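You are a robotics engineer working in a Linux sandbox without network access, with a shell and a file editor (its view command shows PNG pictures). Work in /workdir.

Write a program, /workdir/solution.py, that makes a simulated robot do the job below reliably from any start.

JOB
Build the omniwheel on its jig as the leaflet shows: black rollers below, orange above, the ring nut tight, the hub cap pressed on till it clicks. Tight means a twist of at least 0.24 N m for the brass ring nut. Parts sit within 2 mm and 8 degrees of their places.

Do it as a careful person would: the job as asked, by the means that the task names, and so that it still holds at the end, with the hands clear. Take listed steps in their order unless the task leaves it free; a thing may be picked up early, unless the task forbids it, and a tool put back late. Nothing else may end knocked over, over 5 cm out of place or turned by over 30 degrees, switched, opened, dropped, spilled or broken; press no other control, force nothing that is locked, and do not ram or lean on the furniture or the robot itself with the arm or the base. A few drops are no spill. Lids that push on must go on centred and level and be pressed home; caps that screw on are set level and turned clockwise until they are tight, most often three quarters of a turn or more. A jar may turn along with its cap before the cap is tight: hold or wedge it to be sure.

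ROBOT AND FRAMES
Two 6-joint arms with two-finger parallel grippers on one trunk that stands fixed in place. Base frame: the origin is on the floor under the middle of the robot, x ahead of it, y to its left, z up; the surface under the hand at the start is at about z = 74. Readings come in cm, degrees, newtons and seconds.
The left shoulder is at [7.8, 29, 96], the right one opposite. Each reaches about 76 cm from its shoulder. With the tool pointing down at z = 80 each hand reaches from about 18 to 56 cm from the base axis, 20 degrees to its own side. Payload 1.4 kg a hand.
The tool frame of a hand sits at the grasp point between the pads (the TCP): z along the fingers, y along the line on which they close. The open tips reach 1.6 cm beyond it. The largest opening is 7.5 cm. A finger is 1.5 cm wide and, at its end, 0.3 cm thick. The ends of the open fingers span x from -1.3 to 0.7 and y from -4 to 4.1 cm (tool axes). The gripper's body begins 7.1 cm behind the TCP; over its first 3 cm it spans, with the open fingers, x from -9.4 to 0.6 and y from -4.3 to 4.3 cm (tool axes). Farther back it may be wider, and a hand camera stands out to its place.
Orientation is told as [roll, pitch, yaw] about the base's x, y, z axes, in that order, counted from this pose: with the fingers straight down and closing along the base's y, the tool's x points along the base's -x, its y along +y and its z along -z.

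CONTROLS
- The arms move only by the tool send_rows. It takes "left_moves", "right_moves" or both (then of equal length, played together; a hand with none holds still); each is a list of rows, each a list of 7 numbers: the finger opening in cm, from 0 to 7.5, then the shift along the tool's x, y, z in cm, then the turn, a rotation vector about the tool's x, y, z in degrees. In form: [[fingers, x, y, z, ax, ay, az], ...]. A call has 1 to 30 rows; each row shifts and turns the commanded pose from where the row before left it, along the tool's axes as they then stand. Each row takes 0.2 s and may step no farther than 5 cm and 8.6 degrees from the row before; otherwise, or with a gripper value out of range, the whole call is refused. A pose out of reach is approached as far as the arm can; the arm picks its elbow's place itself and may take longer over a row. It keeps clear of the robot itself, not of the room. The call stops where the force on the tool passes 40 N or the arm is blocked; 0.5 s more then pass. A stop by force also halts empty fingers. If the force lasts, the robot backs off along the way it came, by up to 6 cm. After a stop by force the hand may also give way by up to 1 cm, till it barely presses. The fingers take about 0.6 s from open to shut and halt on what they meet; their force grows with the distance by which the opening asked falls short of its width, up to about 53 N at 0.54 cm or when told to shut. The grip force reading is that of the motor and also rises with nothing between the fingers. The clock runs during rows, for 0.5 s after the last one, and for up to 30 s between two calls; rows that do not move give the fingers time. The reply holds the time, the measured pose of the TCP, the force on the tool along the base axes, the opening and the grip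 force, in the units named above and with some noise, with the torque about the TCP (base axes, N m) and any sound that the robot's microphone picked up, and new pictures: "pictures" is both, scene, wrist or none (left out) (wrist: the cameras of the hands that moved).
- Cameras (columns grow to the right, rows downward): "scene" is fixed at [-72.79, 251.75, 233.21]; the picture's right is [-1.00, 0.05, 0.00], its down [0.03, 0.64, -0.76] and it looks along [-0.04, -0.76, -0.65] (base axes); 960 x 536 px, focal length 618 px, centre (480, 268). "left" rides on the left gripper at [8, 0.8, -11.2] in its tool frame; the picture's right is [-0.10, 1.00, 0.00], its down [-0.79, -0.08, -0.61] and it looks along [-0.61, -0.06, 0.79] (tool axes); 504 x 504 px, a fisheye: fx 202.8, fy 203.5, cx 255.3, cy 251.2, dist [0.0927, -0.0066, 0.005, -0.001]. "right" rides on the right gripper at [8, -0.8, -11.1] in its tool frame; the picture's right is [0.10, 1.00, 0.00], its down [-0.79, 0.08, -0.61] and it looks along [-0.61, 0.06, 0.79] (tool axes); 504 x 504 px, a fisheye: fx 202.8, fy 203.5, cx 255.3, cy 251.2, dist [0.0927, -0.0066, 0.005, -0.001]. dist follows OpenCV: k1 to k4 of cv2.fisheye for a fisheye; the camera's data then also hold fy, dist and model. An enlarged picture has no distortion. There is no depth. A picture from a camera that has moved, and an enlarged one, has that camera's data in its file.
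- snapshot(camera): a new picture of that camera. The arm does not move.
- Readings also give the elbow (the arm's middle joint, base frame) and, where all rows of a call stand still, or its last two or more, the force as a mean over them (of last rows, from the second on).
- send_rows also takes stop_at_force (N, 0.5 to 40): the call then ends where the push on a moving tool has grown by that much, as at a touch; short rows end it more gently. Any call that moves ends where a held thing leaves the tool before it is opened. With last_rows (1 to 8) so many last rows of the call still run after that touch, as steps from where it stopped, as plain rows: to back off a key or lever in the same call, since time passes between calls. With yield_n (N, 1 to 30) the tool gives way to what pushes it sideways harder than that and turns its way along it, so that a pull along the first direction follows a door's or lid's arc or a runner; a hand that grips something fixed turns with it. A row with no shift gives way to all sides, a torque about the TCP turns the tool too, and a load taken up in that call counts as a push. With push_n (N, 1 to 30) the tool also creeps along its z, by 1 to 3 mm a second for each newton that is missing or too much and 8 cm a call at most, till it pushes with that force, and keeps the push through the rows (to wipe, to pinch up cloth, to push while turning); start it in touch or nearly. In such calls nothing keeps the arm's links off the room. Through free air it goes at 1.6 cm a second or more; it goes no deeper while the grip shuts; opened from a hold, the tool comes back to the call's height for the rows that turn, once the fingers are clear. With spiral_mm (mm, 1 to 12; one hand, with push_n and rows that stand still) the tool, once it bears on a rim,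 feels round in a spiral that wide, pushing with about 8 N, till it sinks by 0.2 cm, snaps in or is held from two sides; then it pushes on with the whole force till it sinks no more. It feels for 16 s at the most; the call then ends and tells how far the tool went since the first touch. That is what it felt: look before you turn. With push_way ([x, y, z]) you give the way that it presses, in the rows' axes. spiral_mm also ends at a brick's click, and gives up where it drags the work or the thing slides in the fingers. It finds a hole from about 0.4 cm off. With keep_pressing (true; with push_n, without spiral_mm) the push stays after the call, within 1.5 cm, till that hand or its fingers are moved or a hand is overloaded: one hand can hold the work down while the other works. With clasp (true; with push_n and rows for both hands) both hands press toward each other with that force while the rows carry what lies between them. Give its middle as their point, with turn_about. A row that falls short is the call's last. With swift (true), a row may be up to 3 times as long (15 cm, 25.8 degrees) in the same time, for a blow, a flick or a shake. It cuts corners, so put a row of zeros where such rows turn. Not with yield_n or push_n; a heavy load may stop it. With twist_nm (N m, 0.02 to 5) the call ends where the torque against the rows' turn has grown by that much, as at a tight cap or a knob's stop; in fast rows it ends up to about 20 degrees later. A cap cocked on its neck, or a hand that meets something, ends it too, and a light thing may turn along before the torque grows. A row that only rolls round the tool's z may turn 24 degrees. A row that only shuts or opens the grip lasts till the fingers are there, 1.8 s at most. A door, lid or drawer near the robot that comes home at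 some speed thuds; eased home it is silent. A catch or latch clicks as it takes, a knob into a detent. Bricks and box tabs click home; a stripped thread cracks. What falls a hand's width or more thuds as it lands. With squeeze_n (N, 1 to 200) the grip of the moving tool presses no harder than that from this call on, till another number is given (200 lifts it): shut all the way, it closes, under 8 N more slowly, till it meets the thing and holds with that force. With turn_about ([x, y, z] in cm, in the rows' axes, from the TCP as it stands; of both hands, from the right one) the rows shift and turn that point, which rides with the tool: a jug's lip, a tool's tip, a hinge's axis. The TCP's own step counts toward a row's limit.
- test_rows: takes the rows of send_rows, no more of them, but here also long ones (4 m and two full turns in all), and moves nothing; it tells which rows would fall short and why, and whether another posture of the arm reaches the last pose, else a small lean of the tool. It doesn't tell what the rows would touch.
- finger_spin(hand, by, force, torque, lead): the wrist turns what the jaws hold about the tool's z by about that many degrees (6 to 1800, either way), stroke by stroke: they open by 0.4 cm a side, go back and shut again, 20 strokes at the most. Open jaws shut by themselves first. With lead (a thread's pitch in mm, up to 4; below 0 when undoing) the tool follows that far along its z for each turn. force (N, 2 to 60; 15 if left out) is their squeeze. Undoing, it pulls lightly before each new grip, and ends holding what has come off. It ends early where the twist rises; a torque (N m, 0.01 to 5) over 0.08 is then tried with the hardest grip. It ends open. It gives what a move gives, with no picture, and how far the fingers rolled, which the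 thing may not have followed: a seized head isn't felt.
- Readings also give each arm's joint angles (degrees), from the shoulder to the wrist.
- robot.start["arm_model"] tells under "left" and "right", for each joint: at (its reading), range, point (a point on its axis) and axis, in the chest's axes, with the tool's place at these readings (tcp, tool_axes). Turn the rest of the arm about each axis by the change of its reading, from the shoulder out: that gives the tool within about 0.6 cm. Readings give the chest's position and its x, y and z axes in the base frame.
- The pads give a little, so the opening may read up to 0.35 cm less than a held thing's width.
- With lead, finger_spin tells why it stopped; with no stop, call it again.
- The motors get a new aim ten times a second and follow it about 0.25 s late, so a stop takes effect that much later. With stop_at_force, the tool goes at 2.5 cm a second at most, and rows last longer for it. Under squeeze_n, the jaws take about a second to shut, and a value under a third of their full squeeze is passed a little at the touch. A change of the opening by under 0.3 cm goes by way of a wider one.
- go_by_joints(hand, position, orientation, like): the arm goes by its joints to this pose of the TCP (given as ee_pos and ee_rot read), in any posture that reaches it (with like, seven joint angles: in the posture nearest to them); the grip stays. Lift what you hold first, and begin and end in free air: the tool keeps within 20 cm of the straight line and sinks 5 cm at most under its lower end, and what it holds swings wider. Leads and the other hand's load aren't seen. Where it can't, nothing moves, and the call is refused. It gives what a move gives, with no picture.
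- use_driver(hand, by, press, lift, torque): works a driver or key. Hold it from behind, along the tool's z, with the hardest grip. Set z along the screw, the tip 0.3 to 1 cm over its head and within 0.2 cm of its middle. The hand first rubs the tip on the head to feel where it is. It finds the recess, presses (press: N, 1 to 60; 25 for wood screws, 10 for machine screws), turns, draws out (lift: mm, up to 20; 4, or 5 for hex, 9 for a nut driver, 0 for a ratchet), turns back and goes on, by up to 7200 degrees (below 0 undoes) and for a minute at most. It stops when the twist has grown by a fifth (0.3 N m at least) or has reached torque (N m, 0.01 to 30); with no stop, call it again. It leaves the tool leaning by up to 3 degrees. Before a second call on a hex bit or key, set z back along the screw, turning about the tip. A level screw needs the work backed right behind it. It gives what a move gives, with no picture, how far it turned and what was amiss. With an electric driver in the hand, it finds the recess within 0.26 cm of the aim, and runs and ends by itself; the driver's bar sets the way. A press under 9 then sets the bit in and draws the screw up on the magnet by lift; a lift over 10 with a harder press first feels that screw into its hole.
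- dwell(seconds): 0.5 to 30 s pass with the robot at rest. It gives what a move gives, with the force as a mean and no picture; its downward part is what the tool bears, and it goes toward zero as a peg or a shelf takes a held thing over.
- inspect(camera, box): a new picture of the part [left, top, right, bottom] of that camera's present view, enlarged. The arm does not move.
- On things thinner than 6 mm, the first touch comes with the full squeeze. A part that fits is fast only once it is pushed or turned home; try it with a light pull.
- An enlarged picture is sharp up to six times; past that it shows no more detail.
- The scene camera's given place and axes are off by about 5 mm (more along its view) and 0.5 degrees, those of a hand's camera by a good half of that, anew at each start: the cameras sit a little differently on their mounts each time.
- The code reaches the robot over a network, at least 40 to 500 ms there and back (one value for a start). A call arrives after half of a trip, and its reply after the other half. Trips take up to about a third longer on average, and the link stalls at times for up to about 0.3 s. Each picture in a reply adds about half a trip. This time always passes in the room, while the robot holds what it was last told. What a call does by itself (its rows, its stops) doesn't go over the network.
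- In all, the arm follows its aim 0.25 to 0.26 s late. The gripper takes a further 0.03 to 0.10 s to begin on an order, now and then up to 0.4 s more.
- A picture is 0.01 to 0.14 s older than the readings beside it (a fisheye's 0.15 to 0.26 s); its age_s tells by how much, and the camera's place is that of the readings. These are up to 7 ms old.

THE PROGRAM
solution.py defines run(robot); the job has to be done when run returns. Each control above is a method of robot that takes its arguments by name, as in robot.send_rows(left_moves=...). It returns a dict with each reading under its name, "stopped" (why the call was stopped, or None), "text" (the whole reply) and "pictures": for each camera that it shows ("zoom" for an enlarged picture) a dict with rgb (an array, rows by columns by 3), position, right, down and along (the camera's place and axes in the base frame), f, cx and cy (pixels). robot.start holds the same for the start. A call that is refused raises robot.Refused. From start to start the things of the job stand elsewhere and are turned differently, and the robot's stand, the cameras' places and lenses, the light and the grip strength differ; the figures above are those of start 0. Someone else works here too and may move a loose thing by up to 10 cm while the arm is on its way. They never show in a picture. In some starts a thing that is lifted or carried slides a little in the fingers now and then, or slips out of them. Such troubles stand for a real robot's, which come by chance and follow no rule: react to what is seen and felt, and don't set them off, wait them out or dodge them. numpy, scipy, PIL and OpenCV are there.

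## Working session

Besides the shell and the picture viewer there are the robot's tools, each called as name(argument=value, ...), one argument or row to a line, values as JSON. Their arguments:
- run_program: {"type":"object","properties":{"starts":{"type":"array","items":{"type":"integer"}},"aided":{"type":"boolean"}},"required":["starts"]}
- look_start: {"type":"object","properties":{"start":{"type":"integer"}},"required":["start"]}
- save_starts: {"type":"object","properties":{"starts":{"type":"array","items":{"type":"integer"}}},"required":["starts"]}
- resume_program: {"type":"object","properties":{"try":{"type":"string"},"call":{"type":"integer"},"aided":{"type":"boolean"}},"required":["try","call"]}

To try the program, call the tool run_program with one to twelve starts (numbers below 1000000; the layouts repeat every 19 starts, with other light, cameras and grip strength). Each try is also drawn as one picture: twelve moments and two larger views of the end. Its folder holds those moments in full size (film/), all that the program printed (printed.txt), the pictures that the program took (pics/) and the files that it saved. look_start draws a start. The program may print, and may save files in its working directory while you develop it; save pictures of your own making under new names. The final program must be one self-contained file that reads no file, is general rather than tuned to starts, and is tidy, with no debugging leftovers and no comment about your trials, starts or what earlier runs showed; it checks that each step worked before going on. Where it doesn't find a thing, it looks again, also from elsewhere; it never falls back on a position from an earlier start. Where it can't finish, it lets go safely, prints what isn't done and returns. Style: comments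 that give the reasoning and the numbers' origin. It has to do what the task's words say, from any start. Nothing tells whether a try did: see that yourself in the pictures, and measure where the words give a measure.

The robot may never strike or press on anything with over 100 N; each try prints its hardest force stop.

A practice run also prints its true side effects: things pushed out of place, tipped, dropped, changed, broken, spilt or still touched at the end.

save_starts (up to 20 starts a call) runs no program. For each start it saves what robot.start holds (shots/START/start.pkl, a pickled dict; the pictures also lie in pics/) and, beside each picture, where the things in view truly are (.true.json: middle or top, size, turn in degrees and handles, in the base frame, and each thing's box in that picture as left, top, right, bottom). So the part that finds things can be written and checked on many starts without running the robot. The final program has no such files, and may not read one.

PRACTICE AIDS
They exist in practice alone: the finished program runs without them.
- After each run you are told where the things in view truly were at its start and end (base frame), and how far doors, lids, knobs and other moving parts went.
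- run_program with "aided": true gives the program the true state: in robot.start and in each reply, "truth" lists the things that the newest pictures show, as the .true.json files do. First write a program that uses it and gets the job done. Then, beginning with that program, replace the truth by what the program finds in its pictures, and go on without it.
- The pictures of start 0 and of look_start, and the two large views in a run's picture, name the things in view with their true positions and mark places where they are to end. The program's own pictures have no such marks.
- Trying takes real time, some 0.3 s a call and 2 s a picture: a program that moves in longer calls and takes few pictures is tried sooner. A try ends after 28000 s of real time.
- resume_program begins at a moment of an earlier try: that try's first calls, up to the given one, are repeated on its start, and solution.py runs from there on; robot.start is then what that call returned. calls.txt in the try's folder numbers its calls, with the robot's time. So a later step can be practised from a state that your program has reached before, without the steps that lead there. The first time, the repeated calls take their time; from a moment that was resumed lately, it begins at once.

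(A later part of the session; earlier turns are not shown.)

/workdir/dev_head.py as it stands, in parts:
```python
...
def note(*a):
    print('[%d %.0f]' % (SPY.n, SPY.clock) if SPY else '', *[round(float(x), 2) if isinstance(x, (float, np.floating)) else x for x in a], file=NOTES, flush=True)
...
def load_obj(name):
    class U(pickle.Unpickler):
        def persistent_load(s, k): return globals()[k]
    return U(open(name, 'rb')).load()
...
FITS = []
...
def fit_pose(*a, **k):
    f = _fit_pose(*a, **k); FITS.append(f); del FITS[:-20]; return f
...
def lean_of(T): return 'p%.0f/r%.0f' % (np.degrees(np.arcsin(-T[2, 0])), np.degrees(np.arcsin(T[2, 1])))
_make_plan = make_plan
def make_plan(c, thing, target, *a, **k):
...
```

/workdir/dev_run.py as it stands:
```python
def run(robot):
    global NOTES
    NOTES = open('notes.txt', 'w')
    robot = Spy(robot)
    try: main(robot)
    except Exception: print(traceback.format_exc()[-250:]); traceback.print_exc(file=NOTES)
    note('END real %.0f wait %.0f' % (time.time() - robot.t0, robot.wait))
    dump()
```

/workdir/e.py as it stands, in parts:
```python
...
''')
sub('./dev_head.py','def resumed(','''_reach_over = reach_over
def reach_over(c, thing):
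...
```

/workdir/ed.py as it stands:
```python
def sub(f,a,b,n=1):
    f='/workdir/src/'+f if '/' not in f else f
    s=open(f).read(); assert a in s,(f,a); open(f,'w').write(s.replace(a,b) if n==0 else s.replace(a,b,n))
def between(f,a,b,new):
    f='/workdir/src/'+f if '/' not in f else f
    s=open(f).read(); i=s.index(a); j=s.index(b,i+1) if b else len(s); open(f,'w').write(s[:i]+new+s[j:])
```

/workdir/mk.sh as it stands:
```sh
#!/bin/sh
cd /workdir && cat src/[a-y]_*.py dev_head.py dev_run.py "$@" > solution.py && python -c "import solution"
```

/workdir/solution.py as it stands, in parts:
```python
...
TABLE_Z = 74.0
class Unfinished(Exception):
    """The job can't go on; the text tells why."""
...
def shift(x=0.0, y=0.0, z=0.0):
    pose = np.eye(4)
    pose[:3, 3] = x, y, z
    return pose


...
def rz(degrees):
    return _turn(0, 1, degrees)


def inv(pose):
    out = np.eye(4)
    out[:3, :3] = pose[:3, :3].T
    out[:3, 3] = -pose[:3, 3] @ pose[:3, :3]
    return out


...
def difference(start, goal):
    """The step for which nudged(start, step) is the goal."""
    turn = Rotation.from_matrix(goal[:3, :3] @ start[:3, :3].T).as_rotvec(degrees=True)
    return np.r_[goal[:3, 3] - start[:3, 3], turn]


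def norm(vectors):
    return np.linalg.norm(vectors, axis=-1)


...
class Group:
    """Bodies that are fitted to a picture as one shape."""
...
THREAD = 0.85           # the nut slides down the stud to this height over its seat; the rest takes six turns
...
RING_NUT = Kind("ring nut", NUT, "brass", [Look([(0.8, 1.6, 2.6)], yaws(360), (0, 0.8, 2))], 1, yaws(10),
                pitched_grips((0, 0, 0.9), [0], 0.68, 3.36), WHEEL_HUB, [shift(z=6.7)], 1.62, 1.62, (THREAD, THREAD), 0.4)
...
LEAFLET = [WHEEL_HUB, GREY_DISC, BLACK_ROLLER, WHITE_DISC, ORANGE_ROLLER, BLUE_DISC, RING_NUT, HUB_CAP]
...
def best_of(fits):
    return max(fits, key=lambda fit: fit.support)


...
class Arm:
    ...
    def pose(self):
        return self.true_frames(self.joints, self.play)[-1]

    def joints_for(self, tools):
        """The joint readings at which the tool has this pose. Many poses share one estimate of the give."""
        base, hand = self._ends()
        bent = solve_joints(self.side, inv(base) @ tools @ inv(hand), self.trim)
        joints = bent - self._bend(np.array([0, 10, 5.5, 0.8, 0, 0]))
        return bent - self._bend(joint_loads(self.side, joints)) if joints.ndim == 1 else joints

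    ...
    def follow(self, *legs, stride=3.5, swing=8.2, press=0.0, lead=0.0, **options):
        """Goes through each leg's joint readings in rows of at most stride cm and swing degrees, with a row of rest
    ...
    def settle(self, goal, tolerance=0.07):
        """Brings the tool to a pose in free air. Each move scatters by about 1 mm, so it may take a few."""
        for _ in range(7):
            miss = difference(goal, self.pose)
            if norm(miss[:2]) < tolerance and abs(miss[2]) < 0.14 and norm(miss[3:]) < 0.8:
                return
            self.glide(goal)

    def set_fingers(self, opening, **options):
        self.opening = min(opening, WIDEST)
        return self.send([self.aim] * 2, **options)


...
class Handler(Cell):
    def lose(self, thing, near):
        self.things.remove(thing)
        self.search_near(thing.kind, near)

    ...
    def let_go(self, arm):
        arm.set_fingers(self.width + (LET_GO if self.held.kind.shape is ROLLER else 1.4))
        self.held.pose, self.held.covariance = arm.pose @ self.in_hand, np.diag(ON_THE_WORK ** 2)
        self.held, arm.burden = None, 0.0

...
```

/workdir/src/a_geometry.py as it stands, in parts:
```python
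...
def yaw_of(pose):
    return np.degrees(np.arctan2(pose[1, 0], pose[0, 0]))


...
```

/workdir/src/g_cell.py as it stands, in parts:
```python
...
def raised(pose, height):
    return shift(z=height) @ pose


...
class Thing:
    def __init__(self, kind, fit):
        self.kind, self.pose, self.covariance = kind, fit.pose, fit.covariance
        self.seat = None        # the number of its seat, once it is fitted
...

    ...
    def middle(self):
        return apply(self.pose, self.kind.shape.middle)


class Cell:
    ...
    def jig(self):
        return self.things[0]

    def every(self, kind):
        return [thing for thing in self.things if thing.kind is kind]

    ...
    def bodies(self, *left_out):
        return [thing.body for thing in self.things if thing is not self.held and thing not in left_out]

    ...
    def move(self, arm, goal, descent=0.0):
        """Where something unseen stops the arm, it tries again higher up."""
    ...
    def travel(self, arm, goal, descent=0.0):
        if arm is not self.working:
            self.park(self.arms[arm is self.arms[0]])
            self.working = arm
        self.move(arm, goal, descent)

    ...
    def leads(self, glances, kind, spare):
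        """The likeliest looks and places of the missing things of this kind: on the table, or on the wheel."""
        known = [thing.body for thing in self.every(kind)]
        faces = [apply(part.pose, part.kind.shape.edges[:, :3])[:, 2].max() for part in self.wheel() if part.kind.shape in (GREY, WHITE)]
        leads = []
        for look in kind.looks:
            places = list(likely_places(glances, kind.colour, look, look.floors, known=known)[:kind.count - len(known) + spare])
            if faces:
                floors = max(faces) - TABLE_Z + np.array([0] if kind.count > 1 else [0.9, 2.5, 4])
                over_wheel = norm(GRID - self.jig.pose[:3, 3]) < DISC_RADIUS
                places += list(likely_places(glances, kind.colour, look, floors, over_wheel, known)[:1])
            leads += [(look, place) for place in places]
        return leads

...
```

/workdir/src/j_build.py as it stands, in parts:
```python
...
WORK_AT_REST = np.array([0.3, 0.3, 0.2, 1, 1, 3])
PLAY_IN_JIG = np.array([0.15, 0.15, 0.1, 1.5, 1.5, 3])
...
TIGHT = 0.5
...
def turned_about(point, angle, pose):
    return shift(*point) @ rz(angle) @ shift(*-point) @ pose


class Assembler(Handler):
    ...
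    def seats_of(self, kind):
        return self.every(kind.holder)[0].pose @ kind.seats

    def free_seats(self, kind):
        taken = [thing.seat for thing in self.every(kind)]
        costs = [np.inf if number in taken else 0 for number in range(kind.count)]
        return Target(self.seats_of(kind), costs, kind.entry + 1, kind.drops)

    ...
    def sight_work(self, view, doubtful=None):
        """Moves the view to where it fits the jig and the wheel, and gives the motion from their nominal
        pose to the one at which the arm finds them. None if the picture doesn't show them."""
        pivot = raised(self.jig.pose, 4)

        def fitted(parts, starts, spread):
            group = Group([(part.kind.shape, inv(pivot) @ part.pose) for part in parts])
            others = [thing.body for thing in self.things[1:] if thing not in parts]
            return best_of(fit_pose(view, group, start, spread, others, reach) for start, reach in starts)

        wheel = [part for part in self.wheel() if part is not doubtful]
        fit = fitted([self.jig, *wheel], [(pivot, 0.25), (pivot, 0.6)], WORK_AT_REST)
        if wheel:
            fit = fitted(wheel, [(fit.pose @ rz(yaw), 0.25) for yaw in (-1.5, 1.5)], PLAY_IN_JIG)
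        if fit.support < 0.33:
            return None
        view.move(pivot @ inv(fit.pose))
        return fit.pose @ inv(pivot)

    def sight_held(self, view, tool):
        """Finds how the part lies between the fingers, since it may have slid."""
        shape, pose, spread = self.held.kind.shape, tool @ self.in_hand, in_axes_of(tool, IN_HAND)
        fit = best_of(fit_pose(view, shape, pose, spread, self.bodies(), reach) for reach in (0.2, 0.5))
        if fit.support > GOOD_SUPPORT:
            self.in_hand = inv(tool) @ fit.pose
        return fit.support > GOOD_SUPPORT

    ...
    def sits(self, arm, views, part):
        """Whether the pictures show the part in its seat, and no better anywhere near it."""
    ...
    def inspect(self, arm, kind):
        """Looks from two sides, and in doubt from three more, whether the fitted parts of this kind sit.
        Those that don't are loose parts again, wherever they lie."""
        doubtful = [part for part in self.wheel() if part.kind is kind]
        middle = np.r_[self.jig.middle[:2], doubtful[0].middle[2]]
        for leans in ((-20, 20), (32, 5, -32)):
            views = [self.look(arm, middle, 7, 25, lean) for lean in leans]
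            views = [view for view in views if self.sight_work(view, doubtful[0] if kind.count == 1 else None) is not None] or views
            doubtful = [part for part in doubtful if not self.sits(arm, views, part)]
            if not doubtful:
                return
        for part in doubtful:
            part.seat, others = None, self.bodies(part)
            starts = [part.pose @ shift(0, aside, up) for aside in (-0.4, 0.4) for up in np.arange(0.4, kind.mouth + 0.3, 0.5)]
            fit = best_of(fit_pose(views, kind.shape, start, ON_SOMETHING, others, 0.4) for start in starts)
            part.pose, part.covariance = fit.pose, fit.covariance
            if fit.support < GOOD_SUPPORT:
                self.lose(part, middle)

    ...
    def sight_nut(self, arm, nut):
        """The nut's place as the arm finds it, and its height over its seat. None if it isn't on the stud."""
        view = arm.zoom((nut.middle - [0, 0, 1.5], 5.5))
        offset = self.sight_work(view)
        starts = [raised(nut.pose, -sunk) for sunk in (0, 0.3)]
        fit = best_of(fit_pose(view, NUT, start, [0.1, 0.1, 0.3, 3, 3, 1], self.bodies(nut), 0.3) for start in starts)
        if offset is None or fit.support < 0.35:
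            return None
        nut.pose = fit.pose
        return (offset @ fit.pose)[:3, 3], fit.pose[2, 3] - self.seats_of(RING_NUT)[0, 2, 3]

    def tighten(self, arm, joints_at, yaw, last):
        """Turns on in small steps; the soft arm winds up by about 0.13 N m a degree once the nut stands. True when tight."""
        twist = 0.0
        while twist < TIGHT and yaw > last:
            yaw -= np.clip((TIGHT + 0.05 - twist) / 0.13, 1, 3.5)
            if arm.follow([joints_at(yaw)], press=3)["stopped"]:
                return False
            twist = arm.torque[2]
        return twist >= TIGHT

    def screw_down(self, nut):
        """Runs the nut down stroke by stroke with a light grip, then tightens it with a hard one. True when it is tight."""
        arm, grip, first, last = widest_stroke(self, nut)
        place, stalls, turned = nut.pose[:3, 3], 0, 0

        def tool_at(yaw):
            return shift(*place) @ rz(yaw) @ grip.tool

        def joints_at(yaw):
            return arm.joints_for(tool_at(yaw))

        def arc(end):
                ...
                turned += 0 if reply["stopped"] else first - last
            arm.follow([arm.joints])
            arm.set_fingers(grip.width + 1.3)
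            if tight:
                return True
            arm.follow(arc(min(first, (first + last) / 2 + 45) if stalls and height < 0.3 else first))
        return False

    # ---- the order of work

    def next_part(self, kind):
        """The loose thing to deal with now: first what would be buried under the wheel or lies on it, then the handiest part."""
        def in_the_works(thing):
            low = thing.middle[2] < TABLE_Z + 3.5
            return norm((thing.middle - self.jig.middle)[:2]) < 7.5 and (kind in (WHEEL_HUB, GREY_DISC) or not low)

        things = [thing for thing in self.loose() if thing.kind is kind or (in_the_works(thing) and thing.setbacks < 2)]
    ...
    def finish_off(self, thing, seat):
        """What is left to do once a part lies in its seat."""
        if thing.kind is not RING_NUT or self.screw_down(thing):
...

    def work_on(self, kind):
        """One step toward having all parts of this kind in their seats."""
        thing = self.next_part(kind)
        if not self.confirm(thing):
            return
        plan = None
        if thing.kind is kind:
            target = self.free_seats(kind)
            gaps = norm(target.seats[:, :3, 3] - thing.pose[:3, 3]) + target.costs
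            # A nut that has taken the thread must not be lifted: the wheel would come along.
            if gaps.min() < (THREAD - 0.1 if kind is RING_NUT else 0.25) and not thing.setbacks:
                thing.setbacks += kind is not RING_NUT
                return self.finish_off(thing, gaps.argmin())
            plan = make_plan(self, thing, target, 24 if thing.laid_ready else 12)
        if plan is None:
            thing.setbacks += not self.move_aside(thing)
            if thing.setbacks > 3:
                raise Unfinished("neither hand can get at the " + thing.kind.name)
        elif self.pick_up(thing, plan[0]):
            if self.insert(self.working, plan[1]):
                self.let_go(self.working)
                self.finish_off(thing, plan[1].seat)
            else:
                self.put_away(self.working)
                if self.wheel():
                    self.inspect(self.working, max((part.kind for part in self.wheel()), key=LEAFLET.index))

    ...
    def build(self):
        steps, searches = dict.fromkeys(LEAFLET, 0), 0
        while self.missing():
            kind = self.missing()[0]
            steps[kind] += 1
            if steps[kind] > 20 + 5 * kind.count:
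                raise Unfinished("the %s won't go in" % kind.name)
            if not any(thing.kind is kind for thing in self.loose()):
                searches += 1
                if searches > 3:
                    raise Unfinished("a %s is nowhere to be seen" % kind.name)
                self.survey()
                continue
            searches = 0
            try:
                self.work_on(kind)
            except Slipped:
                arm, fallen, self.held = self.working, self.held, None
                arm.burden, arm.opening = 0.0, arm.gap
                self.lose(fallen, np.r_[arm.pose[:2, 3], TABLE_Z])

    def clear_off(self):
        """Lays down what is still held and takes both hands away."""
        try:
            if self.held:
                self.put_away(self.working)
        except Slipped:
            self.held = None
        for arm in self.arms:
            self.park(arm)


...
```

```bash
@wrap(Assembler, 'sight_held')
def _(old, c, view, tool):
    was = c.in_hand; del FITS[:]; r = old(c, view, tool); note('  held', r, 'sup', max(f.support for f in FITS), 'off', difference(was, c.in_hand), 'gap', c.working.gap)
    if SPY: shot('work', view, [t.body for t in [c.jig] + c.wheel()] + [(c.held.kind.shape, tool @ c.in_hand)])
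    return r
@wrap(Assembler, 'sight_work')
def _(old, c, view, doubtful=None):
    if SPY: save_obj((c, view, doubtful), 'h%03d_%d.pkl' % (SPY.n, view.n) if view.n != SPY.n else 'h%03d.pkl' % SPY.n)
    del FITS[:]; r = old(c, view, doubtful); P = raised(c.jig.pose, 4)
    note('  work', r is not None, 'sup', np.array([f.support for f in FITS]), 'off', difference(P, best_of(FITS[-2:]).pose))
    if SPY: shot('work', view, [t.body for t in [c.jig] + c.wheel()])
    return r
@wrap(View, '__init__')
def _(old, v, *a):
    old(v, *a); v.n = SPY.n if SPY else 0
@wrap(Assembler, 'insert')
def _(old, c, arm, place):
    if SPY: save_obj((c, arm, place), 'inst%03d.pkl' % SPY.n)
    r = old(c, arm, place)
    if not r: note('!NOT INSERTED')
    return r
@wrap(Assembler, 'finish_off')
def _(old, c, thing, seat):
    if SPY: save_obj((c, thing, seat), 'fin%03d.pkl' % SPY.n)
    old(c, thing, seat); note('INSTALLED' if thing.seat is not None else 'NOT SEATED', thing.kind.name)
@wrap(Assembler, 'sight_nut')
def _(old, c, arm, nut):
    r = old(c, arm, nut); note('NUT', r and r[1], best_of(FITS[-2:]).support, tilt_of(nut.pose)); return r
@wrap(Arm, 'follow')
def _(old, arm, *legs, **k):
    r = old(arm, *legs, **k)
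    if k.get('press'): note('    push', k['press'], 'F', arm.force, 'T', arm.torque, 'yaw', yaw_of(arm.pose @ rz(90)), 'lag', difference(arm.aim, arm.told_pose), 'z', arm.pose[2, 3], 'gap', arm.gap)
    return r
_widest_stroke = widest_stroke
def widest_stroke(c, nut):
    r = _widest_stroke(c, nut); note('!stroke', r[0].name, 180 - tilt_of(r[1].tool), r[2] - r[3]); return r
''')
sub(D,"cv2.imwrite('o%03d_%s.jpg' % (SPY.n,","cv2.imwrite('o%03d_%s.jpg' % (view.n,")
sub('./sm.py',"elif s.startswith('  held'): n+=1","elif s.startswith('  lowered'): n+=1+(s[-1]!='0')*10")
EOF
cat > x7.py <<'EOF'
def main(robot):
    do_job(Assembler(robot), robot)
EOF
./mk.sh x7.py; cat t1.py | head -50; cat lib.py
```

```text
from lib import *
# dry run of the motion with a fake robot
class Fake:
    start=R0.start; Refused=Exception
    def __init__(s): s.T={n:link_frames(sd,np.delete(s.start[n+'_joint angles'],2))[-1] for n,sd in (('left',1),('right',-1))}; s.rows=0
    def send_rows(s,**k):
        r=dict(s.start); r['stopped']=None
        for n,sd in (('left',1),('right',-1)):
            for row in k.get(n+'_moves',[]):
                assert norm(np.array(row[1:4]))<=5 and norm(np.array(row[4:]))<=8.6,row
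                s.T[n]=s.T[n]@nudged(np.eye(4),np.array(row[1:])); s.rows+=1
            r[n+'_joint angles']=np.insert(solve_joints(sd,s.T[n]),2,0); r[n+'_ee_pos']=s.T[n][:3,3]
        return r
if __name__=='__main__':
    f=Fake(); c=Cell(f)
    for arm in c.arms:
        goals=[shift(21, 22 * arm.side, 88) @ tool_turn(0, -22)]+[with_camera_at(arm, (x, arm.side * y, z), tool_turn(arm.side * h, p)) for x,y,z,p,h in SURVEY]+[c.viewpoint(arm,np.array(p,float),22,l) for p,l in (((50,0,75),-25),((50,0,75),25),((80,30*arm.side,75),0),((30,15*arm.side,75),0))]
        for g in goals:
            t=time.time(); n=f.rows; c.travel(arm,g); print(arm.name,f.rows-n,round(time.time()-t,2),g[:3,3],difference(arm.pose,g),arm.joints)
import glob, glob as _g, pickle, time, sys, os, json, re
for _f in sorted(_g.glob('/workdir/src/[a-y]_*.py'))+['/workdir/dev_head.py']: exec(compile(open(_f).read(),_f,'exec'))
from mont import mont
np.set_printoptions(precision=2,suppress=True,linewidth=220)
class R0: start=pickle.load(open('/workdir/shots/0/start.pkl','rb'))
def truth(layout):
    out={}
    for f in _g.glob('/workdir/shots/%d/pics/*.true.json'%layout):
        j=json.load(open(f)); j=j if isinstance(j,list) else next(v for v in j.values() if isinstance(v,list))
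        for t in j:
            if 'centre' in t: out[(t['name'],tuple(np.round(t['centre'],1)))]=t.get('yaw',0)
    for f in _g.glob('/workdir/runs/007_start%d/out.pkl'%(layout+19)):
        for c in pickle.load(open(f,'rb')):
            for t in c['truth']: out[(t['name'],tuple(np.round(t['centre'],1)))]=t.get('yaw',0)
    res=[]
    for (n,c),y in out.items():
        if not any(n==m and norm(np.array(c)-d)<.5 for m,d,_ in res): res.append((n,np.array(c),y))
    return res
```

```bash
cd /workdir && python - <<'EOF'
from ed import *
F='j_build.py'
between(F,"        pivot = raised(self.jig.pose, 4)","    def sight_held",'''        pivot, offset = raised(self.jig.pose, 4), np.eye(4)
        wheel = [part for part in self.wheel() if part is not doubtful]
        stages = [([self.jig, *wheel], WORK_AT_REST, [(0, 0.25), (0, 0.6)])]
        if wheel:
            stages.append((wheel, PLAY_IN_JIG, [(-1.5, 0.25), (1.5, 0.25)]))
        for parts, spread, starts in stages:
            group = Group([(part.kind.shape, inv(pivot) @ part.pose) for part in parts])
            others = self.bodies(*parts) + ([(self.held.kind.shape, inv(offset) @ self.held.pose)] if self.held else [])
            fit = best_of(fit_pose(view, group, pivot @ rz(yaw), spread, others, reach) for yaw, reach in starts)
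            view.move(pivot @ inv(fit.pose))
            offset = offset @ fit.pose @ inv(pivot)
        return offset if fit.support > 0.33 else None

''')
between(F,"        place, stalls, turned = nut.pose","    # ---- the order of work",'''        seat = self.seats_of(RING_NUT)[0]
        nut.pose = raised(seat, np.clip(nut.pose[2, 3] - seat[2, 3], 0, THREAD))
        arm.opening = grip.width + 1.3
        self.travel(arm, raised(shift(*nut.pose[:3, 3]) @ rz(first) @ grip.tool, 1.5), descent=1)
        stalled, turned, turned_low = False, 0, 0
        for _ in range(12 + int(9 * 360 / (first - last))):
            place, height = self.sight_nut(arm, nut)
            if place is None or (turned > 900 and height > THREAD - 0.1):
                return False
            # A stroke's postures, degree by degree.
            stroke = [arm.joints_for(shift(*place) @ rz(yaw) @ grip.tool) for yaw in np.arange(first, last, -1)]
            home = height < 0.2 and (stalled or turned_low > 700)
            arm.settle(shift(*place) @ rz(first) @ grip.tool, 0.12)
            arm.set_fingers(0, squeeze_n=40 if home else 12)
            gripped = abs(arm.gap - grip.width) < 0.45
            tight = gripped and home and self.tighten(arm, stroke)
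            if gripped and not home:
                # A stop takes a quarter of a second to act, so the last turn is made slowly.
                stopped = arm.follow(stroke[::4], swing=8.2 if height > 0.2 else 4, press=1.5, twist_nm=0.2)["stopped"]
                stalled = "torque" in str(stopped)
                turned += (first - last) * (not stopped)
                turned_low += (first - last) * (not stopped and height < 0.2)
            arm.follow([arm.joints])
            arm.set_fingers(grip.width + 1.3)
            if tight:
                return True
            arm.follow(stroke[np.argmin(norm(stroke - arm.joints))::-4])
        raise Unfinished("the ring nut won't run home")

''')
between(F,"    def tighten(self","    def screw_down",'''    def tighten(self, arm, stroke):
        """Turns on in small steps; once the nut stands, the soft arm winds up by about 0.13 N m a degree. True when tight."""
        angle = 3
        while angle < len(stroke) and not arm.follow([stroke[angle]], press=3)["stopped"]:
            if arm.torque[2] >= TIGHT:
                return True
            angle += int(np.clip((TIGHT - arm.torque[2]) / 0.13 + 1, 1, 4))
        return False

''')
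sub(F,"for sunk in (0, 0.3)]","for sunk in (-0.15, 0.15)]")
sub(F,"        if offset is None or fit.support < 0.35:\n            return None\n","        if offset is None or fit.support < 0.35:\n            return None, None\n")
between(F,"            # A nut that has taken the thread","            plan = make_plan",'''            # A nut that has taken the thread must not be lifted: the wheel would come along.
            threaded = kind is RING_NUT and gaps.min() < THREAD - 0.2
            if threaded or (gaps.min() < kind.drops[0] + 0.35 and not thing.doubted):
                thing.doubted = True
                return self.finish_off(thing, gaps.argmin())
''')
sub('g_cell.py',"self.setbacks, self.tried_grips, self.laid_ready = 0, [], False","self.setbacks, self.tried_grips, self.laid_ready, self.doubted = 0, [], False, False")
between(F,"                arm, fallen, self.held = self.working","    def clear_off",'''                self.recover(kind)

    def recover(self, kind):
        """A part that slipped over a free seat is looked for there first; any other, round the place where it fell."""
        fallen = self.held
        self.let_go(self.working)
        target = self.free_seats(kind)
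        gaps = norm(target.seats[:, :2, 3] - fallen.pose[:2, 3]) + target.costs
        if fallen.kind is kind and gaps.min() < 1:
            fallen.pose = raised(target.seats[gaps.argmin()], kind.drops[0])
        else:
            self.lose(fallen, np.r_[fallen.middle[:2], TABLE_Z])

''')
sub('g_cell.py',"np.array([0] if kind.count > 1 else [0.9, 2.5, 4])","np.arange(0, 4.5 if kind.count == 1 else 0.5, 0.85)")
sub('./dev_head.py',"note('NUT', r and r[1],","note('NUT', r[1],")
sub('./dev_head.py',"difference(P, best_of(FITS[-2:]).pose))","r is not None and difference(P, r @ P))")
EOF
./mk.sh x7.py; python -m pyflakes solution.py 2>/dev/null | head; cat > t17.py <<'EOF'
from lib import *
c,arm,axis,tool=load_obj('runs/026_start1/nut920.pkl'); c.held=None
for kind in LEAFLET:
    for t in c.every(kind):
        t.tried_grips=[]; t.doubted=False
        if t.seat is not None: t.pose=c.seats_of(kind)[t.seat]
nut=c.every(RING_NUT)[0]; nut.pose=raised(c.seats_of(RING_NUT)[0],.85)
t=time.time(); widest_stroke(c,nut); print(time.time()-t)
for p in ('h175','h434','h575','h582','h925'):
    for q in sorted(glob.glob('runs/026_start1/h*.pkl')):
        if q[-8:-4]>=p: break
    c,view,holder=load_obj(q)
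    for kind in LEAFLET:
        for t in c.every(kind):
            if t.seat is not None: t.pose=c.seats_of(kind)[t.seat]
    t=time.time(); c.sight_work(view); print(time.time()-t, c.sits(c.working,[view],max(c.wheel(),key=lambda t:t.pose[2,3])),time.time()-t)
EOF
python t17.py
```

```text
 !stroke right 12.0 216.0
0.2714071273803711
   work True sup [0.38 0.44 0.55 0.41] off [-0.33 -0.21  0.14 -0.28  0.36 -5.61]
   sits grey disc 0 0.59 0.59 [-0.01 -0.    0.   -0.01 -0.   -0.01]
0.6103131771087646 True 1.0887162685394287
   work True sup [0.55 0.55 0.55 0.55] off [-0.23 -0.03  0.15  0.25  0.45  1.81]
   sits orange roller 2 0.68 0.7 [ 0.02  0.07 -0.03  0.03  0.41  0.04]
0.5856361389160156 True 0.7805917263031006
   work True sup [0.58 0.6  0.62 0.62] off [-0.22 -0.12  0.26 -0.12  0.4   1.5 ]
   sits orange roller 1 0.66 0.67 [-0.04 -0.02 -0.02  0.39  0.09  0.12]
0.5884749889373779 True 0.7897598743438721
   work True sup [0.66 0.65 0.6  0.61] off [-0.27 -0.11  0.24 -0.18  0.5   1.51]
 !doubt orange roller 1 0.54 0.44 [-0.19 -0.02 -0.01 -0.55 -6.96 -1.65]
0.6350929737091064 False 0.8421125411987305
   work True sup [0.61 0.61 0.66 0.66] off [-0.13 -0.05  0.25 -0.19  0.05 -1.48]
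   sits blue disc 0 0.69 0.71 [ 0.01  0.02 -0.04  0.33 -0.39  0.02]
0.62117600440979 True 1.0974321365356445
```

```bash
cd /workdir && python - <<'EOF'
from ed import *
F='j_build.py'
sub(F,"[(-1.5, 0.25), (1.5, 0.25)]","[(yaw, 0.3) for yaw in (-3.5, 0, 3.5)]")
sub(F,'''            views = [view for view in views if self.sight_work(view, doubtful[0] if kind.count == 1 else None) is not None] or views
            doubtful = [part for part in doubtful if not self.sits(arm, views, part)]
            if not doubtful:
                return
''','''            offsets = {view: self.sight_work(view, doubtful[0] if kind.count == 1 else None) for view in views}
            clear = [view for view in views if offsets[view] is not None]
            doubtful = [part for part in doubtful if not (clear and self.sits(arm, clear, part))]
            if not doubtful:
                # The hub can turn by some degrees in its socket.
                for part in self.wheel():
                    part.pose = turned_about(self.jig.middle, yaw_of(offsets[clear[0]]), part.pose)
                return
''')
EOF
./mk.sh x7.py
```

```text
(no output)
```

run_program(
  starts=[0,8,13,15],
  aided=true,
)

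```text
start 0: the program ran to its end; ended at 2406 s after 1409 calls; force stops 0; side effects: none; picture: runs/028_start0/film.png
truly, at the start (base frame, cm): wheel hub middle [60.4, 8.2, 78.2], turned -154.0 degrees; grey lower disc middle [74.6, 32.0, 74.6], turned -1.0 degrees; white middle disc middle [60.3, 24.7, 75.1], turned 103.0 degrees; blue top disc middle [60.0, -1.3, 75.3], turned -87.0 degrees; black barrel roller middle [35.8, 6.2, 75.0], turned 169.0 degrees; black barrel roller middle [59.1, 36.0, 75.0], turned -117.0 degrees; black barrel roller middle [52.9, 11.5, 75.8], turned -1.0 degrees; black barrel roller middle [58.8, 15.4, 75.0], turned 119.0 degrees; black barrel roller middle [57.5, 41.9, 75.0], turned -35.0 degrees; orange barrel roller middle [70.1, -1.9, 75.0], turned -172.0 degrees; orange barrel roller middle [51.3, -28.9, 75.0], turned 74.0 degrees; orange barrel roller middle [57.0, -17.2, 75.0], turned -19.0 degrees; orange barrel roller middle [33.8, -14.8, 75.0], turned -138.0 degrees; orange barrel roller middle [59.0, -27.6, 75.0], turned 57.0 degrees; orange barrel roller middle [38.8, 10.9, 75.0], turned -120.0 degrees; brass ring nut middle [50.1, -19.3, 74.4], turned -64.0 degrees
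truly, at the end (base frame, cm): wheel hub middle [48.0, 10.0, 80.6], turned -150.0 degrees; grey lower disc middle [48.0, 10.0, 77.7], turned -30.0 degrees; white middle disc middle [48.0, 10.0, 79.5], turned 90.0 degrees; blue top disc middle [48.0, 10.0, 81.8], turned -90.0 degrees; black barrel roller middle [51.4, 8.0, 78.2], turned -120.0 degrees; black barrel roller middle [44.5, 8.0, 78.2], turned -60.0 degrees; black barrel roller middle [51.5, 12.0, 78.2], turned 120.0 degrees; black barrel roller middle [44.6, 12.0, 78.2], turned 60.0 degrees; black barrel roller middle [48.0, 6.0, 78.2], turned 0.0 degrees; orange barrel roller middle [52.0, 10.0, 80.4], turned -90.0 degrees; orange barrel roller middle [46.0, 6.5, 80.4], turned -30.0 degrees; orange barrel roller middle [46.0, 13.4, 80.4], turned 30.0 degrees; orange barrel roller middle [50.0, 6.6, 80.4], turned -150.0 degrees; orange barrel roller middle [50.0, 13.4, 80.4], turned 150.0 degrees; orange barrel roller middle [44.0, 10.0, 80.4], turned -90.0 degrees; brass ring nut middle [48.0, 10.0, 83.5], turned -54.0 degrees
The omniwheel is built: all parts sit, the ring nut is tight and the hub cap is on.

start 8: the program ran to its end; ended at 5231 s after 3699 calls; force stops 2, the hardest at 40 N; side effects: none; picture: runs/028_start8/film.png
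truly, at the start (base frame, cm): wheel hub middle [57.1, 8.7, 78.2], turned -46.0 degrees; grey lower disc middle [67.4, 36.3, 74.6], turned 2.0 degrees; white middle disc middle [67.5, 13.3, 75.1], turned -102.0 degrees; blue top disc middle [64.2, -2.4, 75.3], turned 145.0 degrees; black barrel roller middle [38.2, 17.9, 75.0], turned -59.0 degrees; black barrel roller middle [41.7, 37.7, 75.0], turned -11.0 degrees; black barrel roller middle [53.8, -4.6, 75.0], turned -29.0 degrees; black barrel roller middle [47.2, 9.6, 75.8], turned 82.0 degrees; black barrel roller middle [31.5, 28.8, 75.0], turned 53.0 degrees; black barrel roller middle [37.8, 3.6, 75.0], turned 95.0 degrees; orange barrel roller middle [43.5, -3.3, 75.0], turned -131.0 degrees; orange barrel roller middle [57.7, -36.9, 75.0], turned -95.0 degrees; orange barrel roller middle [35.3, -5.9, 75.0], turned 18.0 degrees; orange barrel roller middle [33.6, -18.3, 75.0], turned 158.0 degrees; orange barrel roller middle [30.3, 7.5, 75.0], turned 39.0 degrees; orange barrel roller middle [34.8, -24.1, 75.0], turned -83.0 degrees
truly, at the end (base frame, cm): wheel hub middle [48.0, 5.0, 80.6], turned -92.0 degrees; grey lower disc middle [48.0, 5.0, 77.7], turned -92.0 degrees; white middle disc middle [48.0, 5.0, 79.5], turned -93.0 degrees; blue top disc middle [64.2, -2.4, 75.3], turned 145.0 degrees; black barrel roller middle [44.6, 7.2, 78.2], turned 57.0 degrees; black barrel roller middle [47.7, 1.0, 78.2], turned 177.0 degrees; black barrel roller middle [51.3, 2.8, 78.2], turned 57.0 degrees; black barrel roller middle [44.4, 3.2, 78.2], turned 117.0 degrees; black barrel roller middle [48.2, 8.9, 78.2], turned -2.0 degrees; black barrel roller middle [51.5, 6.8, 78.2], turned 117.0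 degrees; orange barrel roller middle [49.8, 1.4, 80.4], turned -153.0 degrees; orange barrel roller middle [57.7, -36.9, 75.0], turned -95.0 degrees; orange barrel roller middle [45.8, 1.7, 80.4], turned -33.0 degrees; brass ring nut middle [44.7, -30.4, 74.4], turned -176.0 degrees; red hub cap middle [29.8, -8.8, 74.6], turned -72.0 degrees; orange ball middle [49.0, 39.0, 76.5], turned -90.0 degrees
Stopped: the orange roller won't go in
Not fitted: orange roller, blue disc, ring nut, hub cap

start 13: the program ran to its end; ended at 1669 s after 883 calls; force stops 0; side effects: none; picture: runs/028_start13/film.png
truly, at the start (base frame, cm): wheel hub middle [36.8, 13.4, 78.2], turned -46.0 degrees; grey lower disc middle [61.7, 38.0, 74.6], turned -160.0 degrees; white middle disc middle [59.5, 16.0, 75.1], turned 5.0 degrees; blue top disc middle [60.4, -3.3, 75.3], turned -81.0 degrees; black barrel roller middle [30.1, 15.2, 75.0], turned 131.0 degrees; black barrel roller middle [40.0, 22.3, 75.0], turned 101.0 degrees; black barrel roller middle [44.4, 19.6, 75.0], turned -86.0 degrees; black barrel roller middle [38.6, 27.7, 75.0], turned 27.0 degrees; black barrel roller middle [39.1, -2.0, 75.0], turned 83.0 degrees; black barrel roller middle [80.6, 30.2, 75.0], turned 126.0 degrees; orange barrel roller middle [69.3, 7.4, 75.0], turned -131.0 degrees; orange barrel roller middle [41.4, 5.9, 75.0], turned -80.0 degrees; orange barrel roller middle [70.7, -0.7, 75.0], turned 117.0 degrees; orange barrel roller middle [47.9, -14.1, 76.0], turned -44.0 degrees; orange barrel roller middle [39.3, -19.8, 75.0], turned -78.0 degrees; orange barrel roller middle [38.2, -7.6, 75.0], turned -67.0 degrees
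truly, at the end (base frame, cm): grey lower disc middle [48.0, 10.0, 77.7], turned -150.0 degrees; white middle disc middle [48.0, 10.0, 79.5], turned -30.0 degrees; blue top disc middle [48.0, 10.0, 81.8], turned -30.0 degrees; black barrel roller middle [44.6, 8.0, 78.2], turned 120.0 degrees; black barrel roller middle [48.0, 6.0, 78.2], turned 0.0 degrees; black barrel roller middle [51.4, 8.0, 78.2], turned 60.0 degrees; orange barrel roller middle [52.0, 10.0, 80.4], turned -90.0 degrees; orange barrel roller middle [44.0, 10.0, 80.4], turned -90.0 degrees; orange barrel roller middle [49.9, 6.5, 80.4], turned 30.0 degrees; orange barrel roller middle [50.0, 13.4, 80.4], turned -30.0 degrees; orange barrel roller middle [45.9, 6.6, 80.4], turned 150.0 degrees; orange barrel roller middle [46.1, 13.5, 80.4], turned 30.0 degrees; brass ring nut middle [48.0, 10.0, 83.5], turned -33.0 degrees; red hub cap middle [48.0, 10.0, 84.9], turned -83.0 degrees; orange ball middle [49.0, 44.0, 76.5], turned -90.0 degrees; tape measure middle [57.0, -40.0, 77.3], turned -60.0 degrees
The omniwheel is built: all parts sit, the ring nut is tight and the hub cap is on.

start 15: the program ran to its end; ended at 755 s after 543 calls; force stops 0; side effects: none; picture: runs/028_start15/film.png
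truly, at the start (base frame, cm): wheel hub middle [33.6, 23.0, 78.2], turned -96.0 degrees; grey lower disc middle [65.9, 34.4, 74.6], turned 71.0 degrees; white middle disc middle [65.9, 18.9, 75.1], turned -161.0 degrees; blue top disc middle [59.4, -12.5, 75.3], turned 47.0 degrees; black barrel roller middle [30.0, 29.1, 75.0], turned 142.0 degrees; black barrel roller middle [54.9, 12.8, 75.0], turned -31.0 degrees; black barrel roller middle [68.6, -2.1, 75.0], turned 146.0 degrees; black barrel roller middle [38.8, 32.2, 75.0], turned 99.0 degrees; black barrel roller middle [36.5, 3.8, 75.0], turned -17.0 degrees; black barrel roller middle [31.4, 4.2, 75.0], turned 10.0 degrees; orange barrel roller middle [52.2, -32.6, 75.0], turned 103.0 degrees; orange barrel roller middle [59.7, -23.9, 75.0], turned 115.0 degrees; orange barrel roller middle [57.2, 7.3, 75.0], turned 121.0 degrees; orange barrel roller middle [54.1, -23.0, 75.0], turned 20.0 degrees; orange barrel roller middle [26.7, -3.4, 75.9], turned -91.0 degrees; orange barrel roller middle [38.7, 9.4, 75.0], turned 66.0 degrees
truly, at the end (base frame, cm): wheel hub middle [48.0, 5.0, 80.6], turned -90.0 degrees; grey lower disc middle [48.0, 5.0, 77.7], turned 90.0 degrees; white middle disc middle [65.9, 18.9, 75.1], turned -161.0 degrees; blue top disc middle [59.4, -12.5, 75.3], turned 47.0 degrees; black barrel roller middle [51.5, 7.0, 78.2], turned -60.0 degrees; black barrel roller middle [66.5, -1.5, 75.4], turned 105.0 degrees; black barrel roller middle [44.5, 3.1, 78.2], turned 120.0 degrees; black barrel roller middle [47.9, 1.0, 78.2], turned 0.0 degrees; black barrel roller middle [47.9, 9.0, 78.2], turned 0.0 degrees; orange barrel roller middle [52.2, -32.6, 75.0], turned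 103.0 degrees; orange barrel roller middle [59.7, -23.9, 75.0], turned 115.0 degrees; orange barrel roller middle [57.2, 7.3, 75.0], turned 121.0 degrees; orange barrel roller middle [54.1, -23.0, 75.0], turned 20.0 degrees; orange barrel roller middle [26.7, -3.4, 75.9], turned -91.0 degrees; brass ring nut middle [26.5, -2.1, 74.4], turned 178.0 degrees; red hub cap middle [49.9, -27.8, 74.6], turned -7.0 degrees
Stopped: the black roller won't go in
Not fitted: black roller, white disc, orange roller, blue disc, ring nut, hub cap
```

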